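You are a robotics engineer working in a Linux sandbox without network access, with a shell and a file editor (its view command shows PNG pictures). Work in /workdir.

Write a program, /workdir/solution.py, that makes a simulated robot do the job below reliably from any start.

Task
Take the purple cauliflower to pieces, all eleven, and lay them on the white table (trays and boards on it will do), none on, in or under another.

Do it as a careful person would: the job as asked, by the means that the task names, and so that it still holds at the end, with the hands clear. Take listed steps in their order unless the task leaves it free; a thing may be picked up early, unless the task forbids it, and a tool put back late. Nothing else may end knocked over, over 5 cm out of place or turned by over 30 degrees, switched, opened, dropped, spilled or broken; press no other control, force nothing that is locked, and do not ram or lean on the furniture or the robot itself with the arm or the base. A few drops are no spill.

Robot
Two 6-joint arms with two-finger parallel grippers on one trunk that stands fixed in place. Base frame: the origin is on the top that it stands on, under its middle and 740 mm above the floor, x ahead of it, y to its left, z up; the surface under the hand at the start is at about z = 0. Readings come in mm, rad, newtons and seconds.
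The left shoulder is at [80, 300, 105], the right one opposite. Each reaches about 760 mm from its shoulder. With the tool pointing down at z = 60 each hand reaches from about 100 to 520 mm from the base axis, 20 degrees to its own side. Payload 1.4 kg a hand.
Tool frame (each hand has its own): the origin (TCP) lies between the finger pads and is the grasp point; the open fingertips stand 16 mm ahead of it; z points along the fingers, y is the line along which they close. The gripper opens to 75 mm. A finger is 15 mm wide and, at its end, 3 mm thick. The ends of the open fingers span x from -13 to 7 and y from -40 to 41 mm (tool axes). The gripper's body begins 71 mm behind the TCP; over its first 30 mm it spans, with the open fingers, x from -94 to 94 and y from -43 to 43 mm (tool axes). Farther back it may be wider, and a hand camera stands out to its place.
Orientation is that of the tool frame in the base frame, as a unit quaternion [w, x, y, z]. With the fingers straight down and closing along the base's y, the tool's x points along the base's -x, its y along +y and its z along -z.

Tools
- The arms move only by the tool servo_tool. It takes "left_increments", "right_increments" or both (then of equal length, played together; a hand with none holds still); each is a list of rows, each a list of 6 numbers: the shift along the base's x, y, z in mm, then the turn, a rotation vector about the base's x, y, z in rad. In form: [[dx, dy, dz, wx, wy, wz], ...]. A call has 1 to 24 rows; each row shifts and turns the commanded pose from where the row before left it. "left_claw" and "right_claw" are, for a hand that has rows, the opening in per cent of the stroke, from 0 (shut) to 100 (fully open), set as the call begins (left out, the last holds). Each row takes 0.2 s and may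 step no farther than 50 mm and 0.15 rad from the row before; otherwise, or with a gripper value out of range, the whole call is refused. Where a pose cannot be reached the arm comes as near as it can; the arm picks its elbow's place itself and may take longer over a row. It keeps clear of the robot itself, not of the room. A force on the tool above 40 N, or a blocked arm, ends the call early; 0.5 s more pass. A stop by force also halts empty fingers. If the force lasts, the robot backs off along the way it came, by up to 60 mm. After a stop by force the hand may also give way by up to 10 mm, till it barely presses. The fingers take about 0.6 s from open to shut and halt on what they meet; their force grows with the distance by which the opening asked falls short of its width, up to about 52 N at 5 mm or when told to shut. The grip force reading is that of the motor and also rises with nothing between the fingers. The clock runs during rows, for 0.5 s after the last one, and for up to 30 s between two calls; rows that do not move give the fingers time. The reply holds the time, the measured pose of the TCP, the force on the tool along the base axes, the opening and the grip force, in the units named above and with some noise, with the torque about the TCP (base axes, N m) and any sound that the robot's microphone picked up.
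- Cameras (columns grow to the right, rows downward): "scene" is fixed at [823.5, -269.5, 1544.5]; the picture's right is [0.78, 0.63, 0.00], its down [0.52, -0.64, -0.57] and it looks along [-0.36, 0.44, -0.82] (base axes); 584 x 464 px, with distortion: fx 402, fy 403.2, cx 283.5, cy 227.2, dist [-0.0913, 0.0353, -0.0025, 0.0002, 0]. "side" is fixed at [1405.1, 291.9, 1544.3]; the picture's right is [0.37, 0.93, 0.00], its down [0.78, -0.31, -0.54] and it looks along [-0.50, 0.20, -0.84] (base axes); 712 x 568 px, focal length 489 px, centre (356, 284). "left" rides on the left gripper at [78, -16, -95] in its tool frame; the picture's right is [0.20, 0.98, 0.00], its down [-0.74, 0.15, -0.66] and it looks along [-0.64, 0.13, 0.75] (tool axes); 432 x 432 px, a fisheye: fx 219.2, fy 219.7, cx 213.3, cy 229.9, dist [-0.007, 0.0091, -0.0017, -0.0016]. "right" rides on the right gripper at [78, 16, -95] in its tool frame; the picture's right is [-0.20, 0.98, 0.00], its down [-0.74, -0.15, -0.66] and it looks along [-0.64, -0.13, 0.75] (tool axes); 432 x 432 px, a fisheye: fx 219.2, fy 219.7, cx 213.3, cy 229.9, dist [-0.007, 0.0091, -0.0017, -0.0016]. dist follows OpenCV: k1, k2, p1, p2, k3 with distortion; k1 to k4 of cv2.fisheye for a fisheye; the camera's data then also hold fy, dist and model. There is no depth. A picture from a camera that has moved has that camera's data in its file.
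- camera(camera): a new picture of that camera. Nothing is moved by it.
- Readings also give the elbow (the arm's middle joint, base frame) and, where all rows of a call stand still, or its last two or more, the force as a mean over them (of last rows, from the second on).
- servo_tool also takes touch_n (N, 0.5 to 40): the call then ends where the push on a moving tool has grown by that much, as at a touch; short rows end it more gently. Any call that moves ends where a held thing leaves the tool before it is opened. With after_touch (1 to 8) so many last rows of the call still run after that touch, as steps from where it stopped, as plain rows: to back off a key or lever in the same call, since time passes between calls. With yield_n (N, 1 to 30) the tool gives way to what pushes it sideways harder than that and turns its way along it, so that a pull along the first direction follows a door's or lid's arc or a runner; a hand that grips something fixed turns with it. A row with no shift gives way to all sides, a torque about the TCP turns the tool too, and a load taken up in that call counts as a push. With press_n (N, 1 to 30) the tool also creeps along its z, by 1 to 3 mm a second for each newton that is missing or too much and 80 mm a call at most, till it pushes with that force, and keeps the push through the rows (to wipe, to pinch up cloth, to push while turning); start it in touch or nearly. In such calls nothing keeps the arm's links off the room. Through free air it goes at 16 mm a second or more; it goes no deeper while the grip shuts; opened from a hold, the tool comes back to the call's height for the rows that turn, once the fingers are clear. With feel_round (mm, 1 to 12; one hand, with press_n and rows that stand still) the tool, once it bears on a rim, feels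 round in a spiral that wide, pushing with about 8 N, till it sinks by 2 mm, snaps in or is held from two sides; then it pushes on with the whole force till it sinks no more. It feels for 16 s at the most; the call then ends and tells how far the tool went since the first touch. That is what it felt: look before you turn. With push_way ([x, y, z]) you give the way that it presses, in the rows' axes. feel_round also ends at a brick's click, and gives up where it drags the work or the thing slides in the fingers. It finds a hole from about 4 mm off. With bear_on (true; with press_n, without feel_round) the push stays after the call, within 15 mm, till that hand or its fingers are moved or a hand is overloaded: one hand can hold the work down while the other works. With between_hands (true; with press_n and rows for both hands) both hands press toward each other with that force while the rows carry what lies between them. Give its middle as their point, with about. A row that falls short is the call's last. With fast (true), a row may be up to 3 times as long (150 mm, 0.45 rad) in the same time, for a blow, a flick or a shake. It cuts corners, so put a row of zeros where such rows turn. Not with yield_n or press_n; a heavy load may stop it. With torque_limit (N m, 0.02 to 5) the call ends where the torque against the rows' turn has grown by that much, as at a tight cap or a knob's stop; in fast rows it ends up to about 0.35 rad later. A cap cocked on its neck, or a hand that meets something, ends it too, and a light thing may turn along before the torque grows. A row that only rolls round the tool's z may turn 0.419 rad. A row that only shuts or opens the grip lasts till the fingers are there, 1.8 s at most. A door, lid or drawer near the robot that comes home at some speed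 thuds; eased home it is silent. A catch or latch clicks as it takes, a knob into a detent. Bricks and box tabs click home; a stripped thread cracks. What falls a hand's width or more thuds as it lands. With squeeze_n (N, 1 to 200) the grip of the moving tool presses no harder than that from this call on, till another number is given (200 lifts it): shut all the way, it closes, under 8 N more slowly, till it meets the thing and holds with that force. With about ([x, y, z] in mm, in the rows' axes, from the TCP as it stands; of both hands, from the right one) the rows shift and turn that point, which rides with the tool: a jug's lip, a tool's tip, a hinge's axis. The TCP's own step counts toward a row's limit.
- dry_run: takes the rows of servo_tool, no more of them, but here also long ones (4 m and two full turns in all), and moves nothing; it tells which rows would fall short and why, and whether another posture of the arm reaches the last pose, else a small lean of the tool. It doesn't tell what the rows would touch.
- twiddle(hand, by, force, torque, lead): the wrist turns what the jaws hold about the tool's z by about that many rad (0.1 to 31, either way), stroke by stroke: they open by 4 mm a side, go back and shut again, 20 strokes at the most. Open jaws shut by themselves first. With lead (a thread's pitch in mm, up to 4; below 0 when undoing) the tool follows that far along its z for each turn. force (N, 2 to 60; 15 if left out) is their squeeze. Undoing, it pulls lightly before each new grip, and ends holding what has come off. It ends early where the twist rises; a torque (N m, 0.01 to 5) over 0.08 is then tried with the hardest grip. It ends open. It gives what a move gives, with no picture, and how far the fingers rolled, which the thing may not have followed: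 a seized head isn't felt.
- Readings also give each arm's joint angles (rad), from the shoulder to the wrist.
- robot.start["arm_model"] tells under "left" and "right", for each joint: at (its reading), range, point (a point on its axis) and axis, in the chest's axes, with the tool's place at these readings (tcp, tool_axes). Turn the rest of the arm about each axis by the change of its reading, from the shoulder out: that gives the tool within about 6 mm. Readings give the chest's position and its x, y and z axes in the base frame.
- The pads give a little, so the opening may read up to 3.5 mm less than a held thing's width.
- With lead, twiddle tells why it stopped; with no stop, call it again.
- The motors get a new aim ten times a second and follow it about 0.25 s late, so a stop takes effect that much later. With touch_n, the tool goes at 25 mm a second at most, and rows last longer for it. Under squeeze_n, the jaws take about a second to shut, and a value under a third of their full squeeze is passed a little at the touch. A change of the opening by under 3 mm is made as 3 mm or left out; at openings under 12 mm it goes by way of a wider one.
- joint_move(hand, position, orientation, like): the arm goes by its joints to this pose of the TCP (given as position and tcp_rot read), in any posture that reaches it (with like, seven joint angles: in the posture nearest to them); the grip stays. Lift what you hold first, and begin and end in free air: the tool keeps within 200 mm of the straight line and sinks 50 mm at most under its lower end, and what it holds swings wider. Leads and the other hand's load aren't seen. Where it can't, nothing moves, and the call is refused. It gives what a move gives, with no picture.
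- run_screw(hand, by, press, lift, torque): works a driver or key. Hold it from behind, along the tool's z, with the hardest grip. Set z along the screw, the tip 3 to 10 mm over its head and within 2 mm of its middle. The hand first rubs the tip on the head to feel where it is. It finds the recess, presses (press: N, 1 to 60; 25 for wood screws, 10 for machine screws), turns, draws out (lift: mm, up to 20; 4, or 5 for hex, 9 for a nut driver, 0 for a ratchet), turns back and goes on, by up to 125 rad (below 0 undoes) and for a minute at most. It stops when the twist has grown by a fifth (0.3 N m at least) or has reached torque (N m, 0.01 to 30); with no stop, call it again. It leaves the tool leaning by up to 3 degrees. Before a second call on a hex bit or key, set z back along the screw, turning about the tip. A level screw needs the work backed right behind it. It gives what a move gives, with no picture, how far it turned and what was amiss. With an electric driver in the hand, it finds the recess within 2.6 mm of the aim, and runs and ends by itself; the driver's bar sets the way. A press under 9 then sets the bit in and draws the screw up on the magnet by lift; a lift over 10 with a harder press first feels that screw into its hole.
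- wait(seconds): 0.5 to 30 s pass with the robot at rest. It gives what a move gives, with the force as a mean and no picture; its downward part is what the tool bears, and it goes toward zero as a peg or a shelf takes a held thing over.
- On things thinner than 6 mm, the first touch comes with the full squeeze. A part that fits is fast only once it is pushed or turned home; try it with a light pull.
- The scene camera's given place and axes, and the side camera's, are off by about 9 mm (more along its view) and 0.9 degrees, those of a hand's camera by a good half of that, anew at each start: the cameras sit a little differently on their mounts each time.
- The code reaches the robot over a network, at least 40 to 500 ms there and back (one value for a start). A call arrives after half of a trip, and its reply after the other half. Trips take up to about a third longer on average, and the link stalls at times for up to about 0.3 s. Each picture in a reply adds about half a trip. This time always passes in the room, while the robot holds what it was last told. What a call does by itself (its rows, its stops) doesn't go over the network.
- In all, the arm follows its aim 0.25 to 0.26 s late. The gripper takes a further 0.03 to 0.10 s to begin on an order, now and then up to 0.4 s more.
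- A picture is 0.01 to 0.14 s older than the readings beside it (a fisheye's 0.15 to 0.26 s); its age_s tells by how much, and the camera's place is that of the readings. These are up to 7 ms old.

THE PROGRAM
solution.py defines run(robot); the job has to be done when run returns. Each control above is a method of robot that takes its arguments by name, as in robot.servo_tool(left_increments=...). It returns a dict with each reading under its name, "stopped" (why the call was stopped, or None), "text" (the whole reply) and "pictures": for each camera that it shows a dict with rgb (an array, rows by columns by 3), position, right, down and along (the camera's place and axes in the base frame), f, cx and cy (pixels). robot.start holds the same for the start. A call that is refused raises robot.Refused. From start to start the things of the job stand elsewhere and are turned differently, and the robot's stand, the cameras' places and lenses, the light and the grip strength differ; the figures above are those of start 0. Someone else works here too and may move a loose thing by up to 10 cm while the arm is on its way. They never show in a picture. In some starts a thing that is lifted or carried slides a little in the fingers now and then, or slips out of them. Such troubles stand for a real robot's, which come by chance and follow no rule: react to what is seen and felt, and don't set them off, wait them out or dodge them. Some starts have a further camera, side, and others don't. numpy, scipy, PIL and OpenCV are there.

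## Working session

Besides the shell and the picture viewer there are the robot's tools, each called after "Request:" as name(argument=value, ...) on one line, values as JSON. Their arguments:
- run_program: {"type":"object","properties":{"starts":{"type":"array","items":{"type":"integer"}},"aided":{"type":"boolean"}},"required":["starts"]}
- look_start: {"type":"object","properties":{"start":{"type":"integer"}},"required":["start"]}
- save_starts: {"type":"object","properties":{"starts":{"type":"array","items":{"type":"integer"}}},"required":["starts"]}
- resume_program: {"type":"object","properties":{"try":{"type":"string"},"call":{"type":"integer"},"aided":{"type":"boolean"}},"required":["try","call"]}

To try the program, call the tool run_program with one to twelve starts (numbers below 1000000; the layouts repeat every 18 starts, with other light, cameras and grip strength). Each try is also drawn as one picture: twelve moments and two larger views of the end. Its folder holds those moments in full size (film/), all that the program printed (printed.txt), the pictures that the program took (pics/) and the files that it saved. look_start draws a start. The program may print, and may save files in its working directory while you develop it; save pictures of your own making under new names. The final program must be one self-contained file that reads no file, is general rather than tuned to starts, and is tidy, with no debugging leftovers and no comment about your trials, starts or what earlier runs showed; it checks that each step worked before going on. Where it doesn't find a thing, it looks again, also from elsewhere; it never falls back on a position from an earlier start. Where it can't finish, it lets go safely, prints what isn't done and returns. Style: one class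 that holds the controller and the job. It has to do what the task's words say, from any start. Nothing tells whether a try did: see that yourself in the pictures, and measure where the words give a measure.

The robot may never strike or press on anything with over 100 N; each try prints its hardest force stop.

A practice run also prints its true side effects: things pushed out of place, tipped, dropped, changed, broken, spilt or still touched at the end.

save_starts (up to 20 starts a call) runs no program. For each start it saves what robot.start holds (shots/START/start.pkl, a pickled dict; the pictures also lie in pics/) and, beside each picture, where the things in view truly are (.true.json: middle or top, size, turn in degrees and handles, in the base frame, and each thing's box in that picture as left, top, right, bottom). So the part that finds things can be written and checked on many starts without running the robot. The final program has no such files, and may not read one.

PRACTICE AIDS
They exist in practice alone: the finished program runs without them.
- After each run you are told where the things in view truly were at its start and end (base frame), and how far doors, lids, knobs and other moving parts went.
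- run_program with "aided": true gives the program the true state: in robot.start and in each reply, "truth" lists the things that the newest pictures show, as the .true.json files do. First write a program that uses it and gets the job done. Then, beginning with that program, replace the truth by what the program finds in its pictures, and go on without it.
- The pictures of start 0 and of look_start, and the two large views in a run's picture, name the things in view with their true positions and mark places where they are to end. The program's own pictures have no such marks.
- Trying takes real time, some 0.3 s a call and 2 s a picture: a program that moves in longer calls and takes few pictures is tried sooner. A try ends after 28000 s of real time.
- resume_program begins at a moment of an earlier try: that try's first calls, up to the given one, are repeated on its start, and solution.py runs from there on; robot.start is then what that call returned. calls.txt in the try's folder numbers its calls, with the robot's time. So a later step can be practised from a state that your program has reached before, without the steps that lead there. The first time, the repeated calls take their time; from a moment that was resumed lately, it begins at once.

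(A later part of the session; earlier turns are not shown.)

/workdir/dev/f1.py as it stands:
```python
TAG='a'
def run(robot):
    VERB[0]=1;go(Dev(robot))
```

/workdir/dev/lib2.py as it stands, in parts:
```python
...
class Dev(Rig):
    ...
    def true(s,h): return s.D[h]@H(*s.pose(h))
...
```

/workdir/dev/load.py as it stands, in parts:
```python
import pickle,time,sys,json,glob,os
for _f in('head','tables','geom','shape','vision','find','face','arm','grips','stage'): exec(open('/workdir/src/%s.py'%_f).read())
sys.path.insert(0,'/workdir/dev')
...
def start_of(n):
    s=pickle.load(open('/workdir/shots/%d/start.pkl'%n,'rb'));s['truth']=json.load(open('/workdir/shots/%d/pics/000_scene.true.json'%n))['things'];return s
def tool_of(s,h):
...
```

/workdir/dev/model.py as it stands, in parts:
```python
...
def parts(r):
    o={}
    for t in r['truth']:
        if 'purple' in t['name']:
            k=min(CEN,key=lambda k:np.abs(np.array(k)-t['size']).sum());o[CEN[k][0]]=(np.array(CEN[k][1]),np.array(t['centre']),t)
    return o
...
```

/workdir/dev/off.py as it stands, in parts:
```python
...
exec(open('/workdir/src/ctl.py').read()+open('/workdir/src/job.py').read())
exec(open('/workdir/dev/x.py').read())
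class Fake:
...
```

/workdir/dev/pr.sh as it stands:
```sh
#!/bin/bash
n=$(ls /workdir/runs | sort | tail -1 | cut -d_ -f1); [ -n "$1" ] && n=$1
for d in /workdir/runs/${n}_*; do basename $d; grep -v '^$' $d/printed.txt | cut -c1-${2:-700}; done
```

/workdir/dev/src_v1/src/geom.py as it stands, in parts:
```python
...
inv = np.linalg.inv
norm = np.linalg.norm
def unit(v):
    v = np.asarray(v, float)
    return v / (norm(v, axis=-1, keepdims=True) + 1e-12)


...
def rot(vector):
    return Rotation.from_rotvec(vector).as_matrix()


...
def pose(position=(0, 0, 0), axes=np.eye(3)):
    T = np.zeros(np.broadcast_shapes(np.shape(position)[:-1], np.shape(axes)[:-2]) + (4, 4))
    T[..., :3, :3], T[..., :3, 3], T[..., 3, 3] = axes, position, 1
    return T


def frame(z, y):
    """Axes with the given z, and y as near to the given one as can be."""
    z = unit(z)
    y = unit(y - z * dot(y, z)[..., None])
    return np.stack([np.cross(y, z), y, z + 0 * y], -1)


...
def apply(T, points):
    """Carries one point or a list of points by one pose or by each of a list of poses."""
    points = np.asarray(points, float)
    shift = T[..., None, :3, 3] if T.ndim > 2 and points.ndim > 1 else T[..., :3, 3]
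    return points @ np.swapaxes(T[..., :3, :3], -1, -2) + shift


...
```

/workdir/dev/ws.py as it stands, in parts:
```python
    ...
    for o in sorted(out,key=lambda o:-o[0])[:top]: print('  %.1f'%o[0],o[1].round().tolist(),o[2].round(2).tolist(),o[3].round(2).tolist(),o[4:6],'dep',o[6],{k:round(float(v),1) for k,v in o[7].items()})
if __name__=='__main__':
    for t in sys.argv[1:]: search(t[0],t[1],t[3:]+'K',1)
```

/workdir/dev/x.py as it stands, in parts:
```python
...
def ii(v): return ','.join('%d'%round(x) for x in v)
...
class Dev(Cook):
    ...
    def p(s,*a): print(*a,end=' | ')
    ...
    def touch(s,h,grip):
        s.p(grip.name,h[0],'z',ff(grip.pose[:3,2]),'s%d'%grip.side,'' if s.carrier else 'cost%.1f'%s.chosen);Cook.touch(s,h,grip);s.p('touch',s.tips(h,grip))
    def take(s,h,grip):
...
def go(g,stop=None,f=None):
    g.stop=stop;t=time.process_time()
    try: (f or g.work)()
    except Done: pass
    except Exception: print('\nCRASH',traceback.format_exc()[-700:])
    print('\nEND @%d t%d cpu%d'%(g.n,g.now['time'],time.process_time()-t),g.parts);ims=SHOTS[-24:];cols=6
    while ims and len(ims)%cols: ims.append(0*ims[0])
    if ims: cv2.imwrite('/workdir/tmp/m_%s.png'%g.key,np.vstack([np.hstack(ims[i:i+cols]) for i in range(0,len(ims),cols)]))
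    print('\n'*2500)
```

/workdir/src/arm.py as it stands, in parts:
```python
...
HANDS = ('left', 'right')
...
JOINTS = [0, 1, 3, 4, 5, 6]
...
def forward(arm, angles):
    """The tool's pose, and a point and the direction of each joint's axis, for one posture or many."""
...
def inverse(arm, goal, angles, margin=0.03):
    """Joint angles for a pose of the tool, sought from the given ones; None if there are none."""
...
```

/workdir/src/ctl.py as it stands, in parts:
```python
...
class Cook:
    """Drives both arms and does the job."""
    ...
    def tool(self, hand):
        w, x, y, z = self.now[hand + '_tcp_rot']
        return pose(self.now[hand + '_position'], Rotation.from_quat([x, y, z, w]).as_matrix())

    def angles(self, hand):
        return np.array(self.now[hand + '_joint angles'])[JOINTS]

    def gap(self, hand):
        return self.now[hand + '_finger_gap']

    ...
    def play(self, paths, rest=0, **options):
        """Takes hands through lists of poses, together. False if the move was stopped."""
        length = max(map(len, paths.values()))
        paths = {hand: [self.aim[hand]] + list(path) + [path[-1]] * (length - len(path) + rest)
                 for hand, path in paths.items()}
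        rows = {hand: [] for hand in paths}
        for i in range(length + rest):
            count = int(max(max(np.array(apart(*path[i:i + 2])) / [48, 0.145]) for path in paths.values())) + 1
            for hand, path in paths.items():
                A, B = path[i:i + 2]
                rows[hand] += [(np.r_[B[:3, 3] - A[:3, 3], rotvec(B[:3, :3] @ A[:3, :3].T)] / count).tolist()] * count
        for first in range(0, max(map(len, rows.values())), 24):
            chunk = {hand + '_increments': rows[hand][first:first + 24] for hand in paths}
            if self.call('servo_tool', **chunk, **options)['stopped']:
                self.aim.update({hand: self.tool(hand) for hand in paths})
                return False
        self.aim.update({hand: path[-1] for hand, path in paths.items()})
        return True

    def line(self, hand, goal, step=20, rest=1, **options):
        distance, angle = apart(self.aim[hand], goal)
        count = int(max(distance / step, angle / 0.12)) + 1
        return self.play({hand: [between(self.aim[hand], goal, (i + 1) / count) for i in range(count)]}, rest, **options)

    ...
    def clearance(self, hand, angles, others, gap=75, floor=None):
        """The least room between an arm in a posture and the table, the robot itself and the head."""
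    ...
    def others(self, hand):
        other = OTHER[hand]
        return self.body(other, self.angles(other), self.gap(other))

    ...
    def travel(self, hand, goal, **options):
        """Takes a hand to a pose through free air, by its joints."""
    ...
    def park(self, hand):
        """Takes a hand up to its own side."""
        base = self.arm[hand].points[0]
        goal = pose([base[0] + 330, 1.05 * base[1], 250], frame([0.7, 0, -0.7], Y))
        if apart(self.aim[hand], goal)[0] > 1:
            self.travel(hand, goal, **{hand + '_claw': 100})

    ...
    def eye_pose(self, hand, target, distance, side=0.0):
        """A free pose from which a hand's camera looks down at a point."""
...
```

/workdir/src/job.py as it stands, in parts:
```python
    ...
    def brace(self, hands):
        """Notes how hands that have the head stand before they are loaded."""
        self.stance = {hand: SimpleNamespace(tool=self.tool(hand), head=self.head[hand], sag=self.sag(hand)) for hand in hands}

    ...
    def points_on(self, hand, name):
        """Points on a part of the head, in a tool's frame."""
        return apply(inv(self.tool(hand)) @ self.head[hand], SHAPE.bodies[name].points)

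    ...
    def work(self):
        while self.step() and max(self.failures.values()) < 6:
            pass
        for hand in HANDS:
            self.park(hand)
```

Request:
run_program(starts=[1,2,7])

```text
start 1: the program ran to its end; ended at 29 s after 16 calls; force stops 0; side effects: none; picture: runs/118_start1/film.png
truly, at the start (base frame, mm): white table top [345.0, -31.0, 0.0], turned 90.0 degrees; purple cauliflower middle [187.0, -32.0, 31.0], turned 87.0 degrees; purple floret middle [191.0, 30.0, 30.0], turned 87.0 degrees; purple floret middle [191.0, 19.0, 55.0], turned 87.0 degrees; purple floret middle [189.0, -7.0, 71.0], turned 87.0 degrees; purple floret middle [194.0, -34.0, 67.0], turned 87.0 degrees; purple floret middle [189.0, -52.0, 55.0], turned 87.0 degrees; purple floret middle [208.0, -52.0, 35.0], turned 87.0 degrees; crank knob middle [305.0, -250.0, -222.0], turned 90.0 degrees; yellow parts board middle [206.0, -12.0, 6.0], turned -93.0 degrees; grinding ring middle [310.0, 195.0, -231.0], turned -90.0 degrees; green hopper middle [395.0, -140.0, -220.0], turned -90.0 degrees; blue parts board middle [305.0, -165.0, -244.0], turned -90.0 degrees; bearing wheel middle [220.0, 195.0, -233.0], turned -90.0 degrees; blue parts board middle [305.0, 115.0, -231.0], turned -90.0 degrees; hopper lid middle [305.0, -85.0, -229.0], turned -90.0 degrees
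truly, at the end (base frame, mm): white table top [345.0, -31.0, 0.0], turned 90.0 degrees; purple cauliflower middle [187.0, -32.0, 31.0], turned 87.0 degrees; purple floret middle [191.0, 30.0, 30.0], turned 87.0 degrees; purple floret middle [191.0, 19.0, 55.0], turned 87.0 degrees; purple floret middle [214.0, 17.0, 33.0], turned 87.0 degrees; purple floret middle [189.0, -7.0, 71.0], turned 87.0 degrees; purple floret middle [213.0, -5.0, 56.0], turned 87.0 degrees; purple floret middle [228.0, -10.0, 32.0], turned 87.0 degrees; purple floret middle [194.0, -34.0, 67.0], turned 87.0 degrees; purple floret middle [221.0, -35.0, 38.0], turned 87.0 degrees; purple floret middle [189.0, -52.0, 55.0], turned 87.0 degrees; purple floret middle [208.0, -52.0, 35.0], turned 87.0 degrees; yellow parts board middle [206.0, -12.0, 6.0], turned -93.0 degrees

start 2: the program ran to its end; ended at 26 s after 16 calls; force stops 0; side effects: none; picture: runs/118_start2/film.png
truly, at the start (base frame, mm): white table top [345.0, -31.0, 0.0], turned 90.0 degrees; purple cauliflower middle [202.0, -36.0, 31.0], turned 114.0 degrees; purple floret middle [177.0, 21.0, 30.0], turned 114.0 degrees; purple floret middle [183.0, 11.0, 55.0], turned 114.0 degrees; purple floret middle [193.0, -13.0, 71.0], turned 114.0 degrees; purple floret middle [213.0, 0.0, 56.0], turned 114.0 degrees; purple floret middle [228.0, 3.0, 32.0], turned 114.0 degrees; purple floret middle [210.0, -35.0, 67.0], turned 114.0 degrees; purple floret middle [234.0, -23.0, 38.0], turned 114.0 degrees; purple floret middle [213.0, -52.0, 55.0], turned 114.0 degrees; purple floret middle [231.0, -44.0, 35.0], turned 114.0 degrees; yellow parts board middle [210.0, -9.0, 6.0], turned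 -66.0 degrees; crank knob middle [305.0, -250.0, -222.0], turned 90.0 degrees; grinding ring middle [310.0, 195.0, -231.0], turned -90.0 degrees; green hopper middle [395.0, -140.0, -220.0], turned -90.0 degrees; bearing wheel middle [220.0, 195.0, -233.0], turned -90.0 degrees
truly, at the end (base frame, mm): white table top [345.0, -31.0, 0.0], turned 90.0 degrees; purple cauliflower middle [202.0, -36.0, 31.0], turned 114.0 degrees; purple floret middle [177.0, 21.0, 30.0], turned 114.0 degrees; purple floret middle [183.0, 11.0, 55.0], turned 114.0 degrees; purple floret middle [204.0, 20.0, 33.0], turned 114.0 degrees; purple floret middle [193.0, -13.0, 71.0], turned 114.0 degrees; purple floret middle [213.0, 0.0, 56.0], turned 114.0 degrees; purple floret middle [228.0, 3.0, 32.0], turned 114.0 degrees; purple floret middle [210.0, -35.0, 67.0], turned 114.0 degrees; purple floret middle [234.0, -23.0, 38.0], turned 114.0 degrees; purple floret middle [213.0, -52.0, 55.0], turned 114.0 degrees; purple floret middle [231.0, -44.0, 35.0], turned 114.0 degrees; yellow parts board middle [210.0, -9.0, 6.0], turned -66.0 degrees

start 7: the program ran to its end; ended at 28 s after 16 calls; force stops 0; side effects: none; picture: runs/118_start7/film.png
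truly, at the start (base frame, mm): white table top [345.0, 19.0, 0.0], turned 90.0 degrees; purple cauliflower middle [177.0, 43.0, 31.0], turned 83.0 degrees; purple floret middle [185.0, 105.0, 30.0], turned 83.0 degrees; purple floret middle [185.0, 94.0, 55.0], turned 83.0 degrees; purple floret middle [181.0, 68.0, 71.0], turned 83.0 degrees; purple floret middle [185.0, 40.0, 67.0], turned 83.0 degrees; purple floret middle [178.0, 23.0, 55.0], turned 83.0 degrees; yellow parts board middle [198.0, 62.0, 6.0], turned -97.0 degrees; grinding ring middle [310.0, 245.0, -231.0], turned -90.0 degrees; crank knob middle [305.0, -200.0, -222.0], turned 90.0 degrees; thumb nut middle [400.0, 160.0, -234.0], turned 90.0 degrees; feed paddle middle [310.0, 165.0, -231.0], turned -90.0 degrees; blue parts board middle [305.0, 165.0, -231.0], turned -90.0 degrees; bearing wheel middle [220.0, 245.0, -233.0], turned -90.0 degrees; green hopper middle [395.0, -90.0, -220.0], turned -90.0 degrees; grinding cone middle [220.0, 165.0, -232.0], turned -90.0 degrees
truly, at the end (base frame, mm): white table top [345.0, 19.0, 0.0], turned 90.0 degrees; purple cauliflower middle [177.0, 43.0, 31.0], turned 83.0 degrees; purple floret middle [185.0, 105.0, 30.0], turned 83.0 degrees; purple floret middle [185.0, 94.0, 55.0], turned 83.0 degrees; purple floret middle [208.0, 90.0, 33.0], turned 83.0 degrees; purple floret middle [181.0, 68.0, 71.0], turned 83.0 degrees; purple floret middle [205.0, 69.0, 56.0], turned 83.0 degrees; purple floret middle [220.0, 63.0, 32.0], turned 83.0 degrees; purple floret middle [185.0, 40.0, 67.0], turned 83.0 degrees; purple floret middle [211.0, 38.0, 38.0], turned 83.0 degrees; purple floret middle [178.0, 23.0, 55.0], turned 83.0 degrees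; purple floret middle [197.0, 21.0, 35.0], turned 83.0 degrees; yellow parts board middle [198.0, 62.0, 6.0], turned -97.0 degrees
```

```bash
cd /workdir; bash dev/pr.sh
```

```text
118_start1
key a8567
@0 t0 ABCDEFGHIJK: Trying again: no place to look from
@4 t10 ABCDEFGHIJK: Trying again: no place to look from
@6 t13 ABCDEFGHIJK: Trying again: no place to look from
@8 t15 ABCDEFGHIJK: Trying again: no place to look from
@10 t17 ABCDEFGHIJK: Trying again: no place to look from
@12 t19 ABCDEFGHIJK: Trying again: no place to look from
END @16 t29 cpu1 ABCDEFGHIJK
118_start2
key a9568
@0 t0 ABCDEFGHIJK: Trying again: no place to look from
@4 t10 ABCDEFGHIJK: Trying again: no place to look from
@6 t12 ABCDEFGHIJK: Trying again: no place to look from
@8 t13 ABCDEFGHIJK: Trying again: no place to look from
@10 t15 ABCDEFGHIJK: Trying again: no place to look from
@12 t17 ABCDEFGHIJK: Trying again: no place to look from
END @16 t25 cpu1 ABCDEFGHIJK
118_start7
key a5135
@0 t0 ABCDEFGHIJK: Trying again: no place to look from
@4 t10 ABCDEFGHIJK: Trying again: no place to look from
@6 t12 ABCDEFGHIJK: Trying again: no place to look from
@8 t14 ABCDEFGHIJK: Trying again: no place to look from
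@10 t16 ABCDEFGHIJK: Trying again: no place to look from
@12 t18 ABCDEFGHIJK: Trying again: no place to look from
END @16 t27 cpu1 ABCDEFGHIJK
```

```bash
cd /workdir; cat > dev/mock.py <<'E'
import sys,json,os
os.environ['OMP_NUM_THREADS']='1';os.environ['OPENBLAS_NUM_THREADS']='1'
for _f in 'head tables geom shape vision find face arm grips stage ctl job'.split(): exec(compile(open('/workdir/src/%s.py'%_f).read(),_f,'exec'))
exec(open('/workdir/dev/x.py').read());TAG='m'
def Mtruth(t):
    c=[x for x in t if x['name']=='purple cauliflower'][0];return pose(c['centre'],rot(np.radians(c['yaw'])*Z))@pose([0,19.5,-19.5])
class Robot:
    class Refused(Exception): pass
    def __init__(r,n):
        r.start=pickle.load(open('/workdir/shots/%d/start.pkl'%n,'rb'));r.M=None
        for f in ('scene','side','left','right'):
            try: r.M=Mtruth(json.load(open('/workdir/shots/%d/pics/000_%s.true.json'%(n,f)))['things']);break
            except Exception: pass
        r.t=0;r.worst=0
    def servo_tool(r,**a):
        g=r.g;out=dict(stopped=None,text='')
        for h in HANDS:
            if h+'_increments' not in a: continue
            q=g.angles(h);T=r.T[h]
            for row in a[h+'_increments']:
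                assert norm(row[:3])<=50 and norm(row[3:])<=.15
                T=pose(T[:3,3]+row[:3],rot(row[3:])@T[:3,:3]);q2=inverse(g.arm[h],T,q,0)
                if q2 is None: r.miss+=1
                else: q=q2
            r.T[h]=T;P=forward(g.arm[h],q)[0];x=Rotation.from_matrix(P[:3,:3]).as_quat();j=np.zeros(7);j[JOINTS]=q
            out.update({h+'_position':P[:3,3],h+'_tcp_rot':[x[3],*x[:3]],h+'_joint angles':j})
            if h+'_claw' in a: out[h+'_finger_gap']=a[h+'_claw']*.75 or 35
            n=len(a[h+'_increments'])
        r.t+=.2*n+.7;out['time']=r.t
        if r.miss: print('MISS%d'%r.miss,end=' ');r.miss=0
        return out
class Mock(Dev):
    def __init__(s,robot):
        Cook.__init__(s,robot);s.n=0;s.key='m';robot.g=s;robot.T=dict(s.aim);robot.miss=0;s.stop=None
    def keep(s,*a): pass
    def shot(s,*a): pass
    def follow(s,*a,**k): return True
    def patches(s,h,t):
        s.travel(h,s.eye_pose(h,np.array([*t,0.]),330));return [(apply(s.robot.M,[20,-37,35]),5000)]
    def identify(s,h,spot,side):
        s.travel(h,s.eye_pose(h,spot,215,side));M=s.robot.M;s.head=dict.fromkeys(HANDS,M);s.p(ii(M[:3,3]),'yaw%d'%np.degrees(np.arctan2(M[1,0],M[0,0])))
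        if 'D' in s.parts: s.tray=M@pose([20.6,-37.4,0]);s.board=dict.fromkeys(HANDS,s.tray)
        return True
    def touch(s,h,grip):
        s.p(grip.name,h[0],'f%.1f'%grip.fault,'' if s.carrier else 'cost%.1f'%s.chosen);Cook.touch(s,h,grip)
    def take(s,h,grip): Cook.take(s,h,grip)
    def exert(s,h,f,pt,tools=None):
        if tools is None: return Cook.exert(s,h,f,pt,tools)
        return Cook.exert(s,h,0*f,pt,tools)
    def work_in(s,h,grip,force,rock=0.,tilt=0.):
        Cook.work_in(s,h,grip,force,rock,tilt);s.pops+=tilt>.12
    def raise_up(s,h,name):
        if name!='D': return Cook.raise_up(s,h,name)
        pts=s.points_on(h,name);s.line(h,pose(45*Z)@s.aim[h]);s.parts=s.parts.replace('D','');s.load[h]=pts;s.robot.M=s.head[h];return False
    def pull(s,h,root):
        s.brace(HANDS);s.exert(h,27*Z,root);return True
if __name__=='__main__':
  for n in map(int,sys.argv[1:]):
    print('\n== start',n,end='');r=Robot(n)
    if r.M is None: continue
    g=Mock(r);t=time.time()
    try: g.work()
    except Exception: print(traceback.format_exc()[-900:])
    print('\nend',g.parts,'t%d cpu%d'%(r.t,time.time()-t))
E
cat > dev/t3.py <<'E'
exec(open('dev/mock.py').read().split("if __name__")[0])
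r=Robot(1);g=Mock(r);g.park('right');h='left';target=np.array([300,0,0.]);toward = unit((target - g.arm[h].points[0]) * [1, 1, 0])
for lean in np.radians([25,10,40,55]):
    along = np.sin(lean) * toward - np.cos(lean) * Z
    goal = pose(target - 330 * along, frame(along, -toward) @ rot(-0.3 * X)) @ inv(g.nominal[h]);q=inverse(g.arm[h],goal,g.arm[h].home)
    print(goal[:3,3],goal[:3,2]*100,None if q is None else (g.clearance(h,q,g.others(h)),g.clearance(h,q,g.others(h),floor=55)))
E
python dev/t3.py
```

```text
Traceback (most recent call last):
  File "/workdir/dev/t3.py", line 1, in <module>
    exec(open('dev/mock.py').read().split("if __name__")[0])
    ~~~~^^^^^^^^^^^^^^^^^^^^^^^^^^^^^^^^^^^^^^^^^^^^^^^^^^^^
  File "<string>", line 3, in <module>
  File "job", line 4
    def patches(self, hand, target):
IndentationError: unexpected indent
```

```bash
cd /workdir; wc src/*.py dev/x.py dev/mock.py dev/f1.py dev/t3.py; cat src/head.py src/geom.py src/arm.py
```

```text
  118   853  5941 src/arm.py
  258  1508 13029 src/ctl.py
   66   469  3885 src/face.py
  102   729  5512 src/find.py
   74   299  1982 src/geom.py
   74   580  3727 src/grips.py
   12    46   361 src/head.py
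  404  2422 20939 src/job.py
   95   727  5120 src/shape.py
   49   468  3283 src/stage.py
   99   167  9254 src/tables.py
  183  1437 10667 src/vision.py
   88   291  5573 dev/x.py
   64   182  3375 dev/mock.py
    3     4    53 dev/f1.py
    6    46   545 dev/t3.py
 1695 10228 93246 total
"""Takes the purple cauliflower to pieces and lays them apart on the table."""
import functools
from types import SimpleNamespace

import cv2
import numpy as np
from scipy import ndimage
from scipy.optimize import least_squares
from scipy.spatial import ConvexHull, cKDTree
from scipy.spatial.distance import cdist
from scipy.spatial.transform import Rotation



# ---------------------------------------------------------------- geometry

X, Y, Z = np.eye(3)
inv = np.linalg.inv
norm = np.linalg.norm


def unit(v):
    v = np.asarray(v, float)
    return v / (norm(v, axis=-1, keepdims=True) + 1e-12)


def dot(a, b):
    return (a * b).sum(-1)


def rot(vector):
    return Rotation.from_rotvec(vector).as_matrix()


def rotvec(matrix):
    return Rotation.from_matrix(matrix[..., :3, :3]).as_rotvec()


def pose(position=(0, 0, 0), axes=np.eye(3)):
    T = np.zeros(np.broadcast_shapes(np.shape(position)[:-1], np.shape(axes)[:-2]) + (4, 4))
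    T[..., :3, :3], T[..., :3, 3], T[..., 3, 3] = axes, position, 1
    return T


def frame(z, y):
    """Axes with the given z, and y as near to the given one as can be."""
    z = unit(z)
    y = unit(y - z * dot(y, z)[..., None])
    return np.stack([np.cross(y, z), y, z + 0 * y], -1)


def square(axes):
    u, _, v = np.linalg.svd(np.asarray(axes, float))
    return u @ v


def apply(T, points):
    """Carries one point or a list of points by one pose or by each of a list of poses."""
    points = np.asarray(points, float)
    shift = T[..., None, :3, 3] if T.ndim > 2 and points.ndim > 1 else T[..., :3, 3]
    return points @ np.swapaxes(T[..., :3, :3], -1, -2) + shift


def about(point, turn):
    """The motion that turns round a point by a rotation vector."""
    R = rot(turn)
    return pose(point - R @ point, R)


def shifted(T, A, B):
    """A pose shifted and turned on the spot by as much as it takes from A to B."""
    return pose(T[:3, 3] + B[:3, 3] - A[:3, 3], square(B[:3, :3] @ A[:3, :3].T @ T[:3, :3]))


def between(A, B, share):
    turn = rotvec(B[:3, :3] @ A[:3, :3].T)
    return pose(A[:3, 3] + share * (B[:3, 3] - A[:3, 3]), rot(share * turn) @ A[:3, :3])


def apart(A, B):
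    """Distance and angle between two poses."""
    return norm(A[:3, 3] - B[:3, 3]), norm(rotvec(B[:3, :3] @ A[:3, :3].T))


def back(T, distance):
    return T @ pose(-distance * Z)


# ---------------------------------------------------------------- the arms

HANDS = ('left', 'right')
OTHER = dict(left='right', right='left')
JOINTS = [0, 1, 3, 4, 5, 6]
STIFFNESS = np.array([80e3, 80e3, 80e3, 10e3, 10e3, 10e3])  # N mm for each rad that a joint is off its aim
TIP = np.array([2.0, 0, 16])
FLIP = pose(axes=rot(np.pi * Z))
POLE = np.array([10.0, 0])


def elbow_room(points):
    """How far points lie inside the space over the table that is free of walls, and from the robot's pole."""
    return np.min([700 - points[..., 0], 425 - np.abs(points[..., 1]), points[..., 0] + 190,
                   norm(points[..., :2] - POLE, axis=-1) - 55], 0).min(-1)


def make_arm(model, chest):
    axes = unit(np.array(model['axis'])[JOINTS]) @ chest[:3, :3].T
    points = apply(chest, np.array(model['point'])[JOINTS])
    tool = chest @ pose(model['tcp'], square(np.array(model['tool_axes']).T))
    wrist = points[5] + axes[5] * dot(points[4] - points[5], axes[5])
    arm = SimpleNamespace(
        home=np.array(model['at'])[JOINTS], limits=np.array(model['range'])[JOINTS].T, axes=axes, points=points, tool=tool,
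        cross=np.array([np.cross(np.eye(3), axis) for axis in axes]), wrist=apply(inv(tool), wrist),
        lengths=norm(np.diff(np.vstack([points[1:4], wrist]), axis=0), axis=1))
    arm.zero = bearings(arm, tool)
    arm.signs = np.sign(np.diag(bearings(arm, forward(arm, arm.home + 0.1 * np.eye(6))[0]) - arm.zero))
    return arm


def forward(arm, angles):
    """The tool's pose, and a point and the direction of each joint's axis, for one posture or many."""
    change = (angles - arm.home)[..., None, None]
    turns = np.eye(3) + np.sin(change) * arm.cross + (1 - np.cos(change)) * (arm.cross @ arm.cross)
    R, shift, points, axes = np.eye(3), 0, np.empty(angles.shape + (3,)), np.empty(angles.shape + (3,))
    for i in range(6):
        points[..., i, :], axes[..., i, :] = R @ arm.points[i] + shift, R @ arm.axes[i]
        R = R @ turns[..., i, :, :]
        shift = points[..., i, :] - R @ arm.points[i]
    return pose(shift, R) @ arm.tool, points, axes


def bearings(arm, T):
    """The six angles that a pose of the tool asks of an ideal arm; the elbow is overstretched if it is too far."""
    wrist, z = apply(T, arm.wrist) - arm.points[0], T[..., :3, 2]
    ahead = unit(wrist * [1, 1, 0])
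    aside = np.cross(Z, ahead)
    hand = unit(z - aside * dot(z, aside)[..., None])
    upper, fore, short = arm.lengths
    shoulder = arm.points[1] - arm.points[0]
    out = dot(wrist - short * hand, ahead) - norm(shoulder[:2])
    up = wrist[..., 2] - short * hand[..., 2] - shoulder[2]
    bend = np.arccos(np.clip((out ** 2 + up ** 2 - upper ** 2 - fore ** 2) / (2 * upper * fore), -1, 1))
    lift = np.arctan2(up, out) + np.arctan2(fore * np.sin(bend), upper + fore * np.cos(bend))
    pitch = np.arctan2(dot(hand, ahead), -hand[..., 2]) - lift + bend
    hinge = np.cross(aside, hand)
    roll = np.arctan2(dot(T[..., :3, 1], hinge), dot(T[..., :3, 0], hinge))
    return np.stack([np.arctan2(ahead[..., 1], ahead[..., 0]), lift, np.where(bend > 0.45, bend, -9), pitch,
                     np.arcsin(dot(z, aside).clip(-1, 1)), roll], -1)


def posture(arm, T):
    """Rough joint angles for one pose or many, and how far inside their limits they lie."""
    angles = arm.home + arm.signs * (bearings(arm, T) - arm.zero)
    return angles, np.minimum(angles - arm.limits[0] - [0, 0, 0, 0, 0.2, 0], arm.limits[1] - [0, 0, 0, 0, 0.2, 0] - angles).min(-1)


def jacobian(T, points, axes):
    return np.vstack([np.cross(axes, T[:3, 3] - points).T, axes.T])


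def inverse(arm, goal, angles, margin=0.03):
    """Joint angles for a pose of the tool, sought from the given ones; None if there are none."""
    scale = np.repeat([1.0, 200.0], 3)
    for _ in range(40):
        T, points, axes = forward(arm, angles)
        miss = np.r_[goal[:3, 3] - T[:3, 3], rotvec(goal[:3, :3] @ T[:3, :3].T)] * scale
        if norm(miss) < 0.1:
            return angles
        J = jacobian(T, points, axes) * scale[:, None]
        step = np.linalg.solve(J.T @ J + 25 * np.eye(6), J.T @ miss)
        angles = np.clip(angles + step * min(1, 0.4 / np.abs(step).max()), arm.limits[0] + margin, arm.limits[1] - margin)
    return None


def strain(arm, angles, point, force):
    """How far the joints' aims must lie ahead for the hand to exert a force at a point (both in the base frame)."""
    _, points, axes = forward(arm, angles)
    return dot(np.cross(axes, point[..., None, :] - points), force[..., None, :]) / STIFFNESS


def finger_points(gap, spacing=12):
    """Points on the two fingers, in the tool's frame."""
    outline = []
    for z in np.r_[np.arange(16, -26, -spacing), -38, -58]:
        edges = np.interp(-z, [-16, -6, 4, 25, 38, 54], [-3, -12, -21, -40, -60, -95]), np.interp(-z, [-16, 18], [7, 11])
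        outline += [(x, z) for x in np.linspace(*edges, int((edges[1] - edges[0]) / (spacing * (1.6 - z / 30))) + 2)]
    x, z = np.array(outline).T
    thick = np.interp(-z, [-16, 8, 42, 70], [3, 5, 28, 15])
    points = np.vstack([np.c_[x, side * (1e-3 + share * thick), z] for side in (-1, 1) for share in (0, 1)])
    return points + np.sign(points * Y) * np.asarray(gap)[..., None, None] / 2


def palm_points(camera):
    """Points on the rest of a gripper, with its camera."""
    ring = np.radians(np.arange(0, 360, 45))
    points = [[(x, y, z) for x in (-90, -55, -22, 10) for y in (-50, 0, 50) for z in (-82, -65)]]
    points += [np.c_[36 * np.cos(ring) - 44.5, 36 * np.sin(ring), np.full(8, z)] for z in (-100, -135, -170, -205)]
    points.append([camera * share + (1 - share) * np.array([10, 0, -110]) for share in (0, 0.35, 0.7)])
    points.append([camera + [2 + x, y, z - 5] for x in (-14, 14) for y in (-14, 14) for z in (-14, 14)])
    return np.vstack(points)


def hand_points(gap, camera):
    return np.vstack([finger_points(gap), palm_points(camera)])
```

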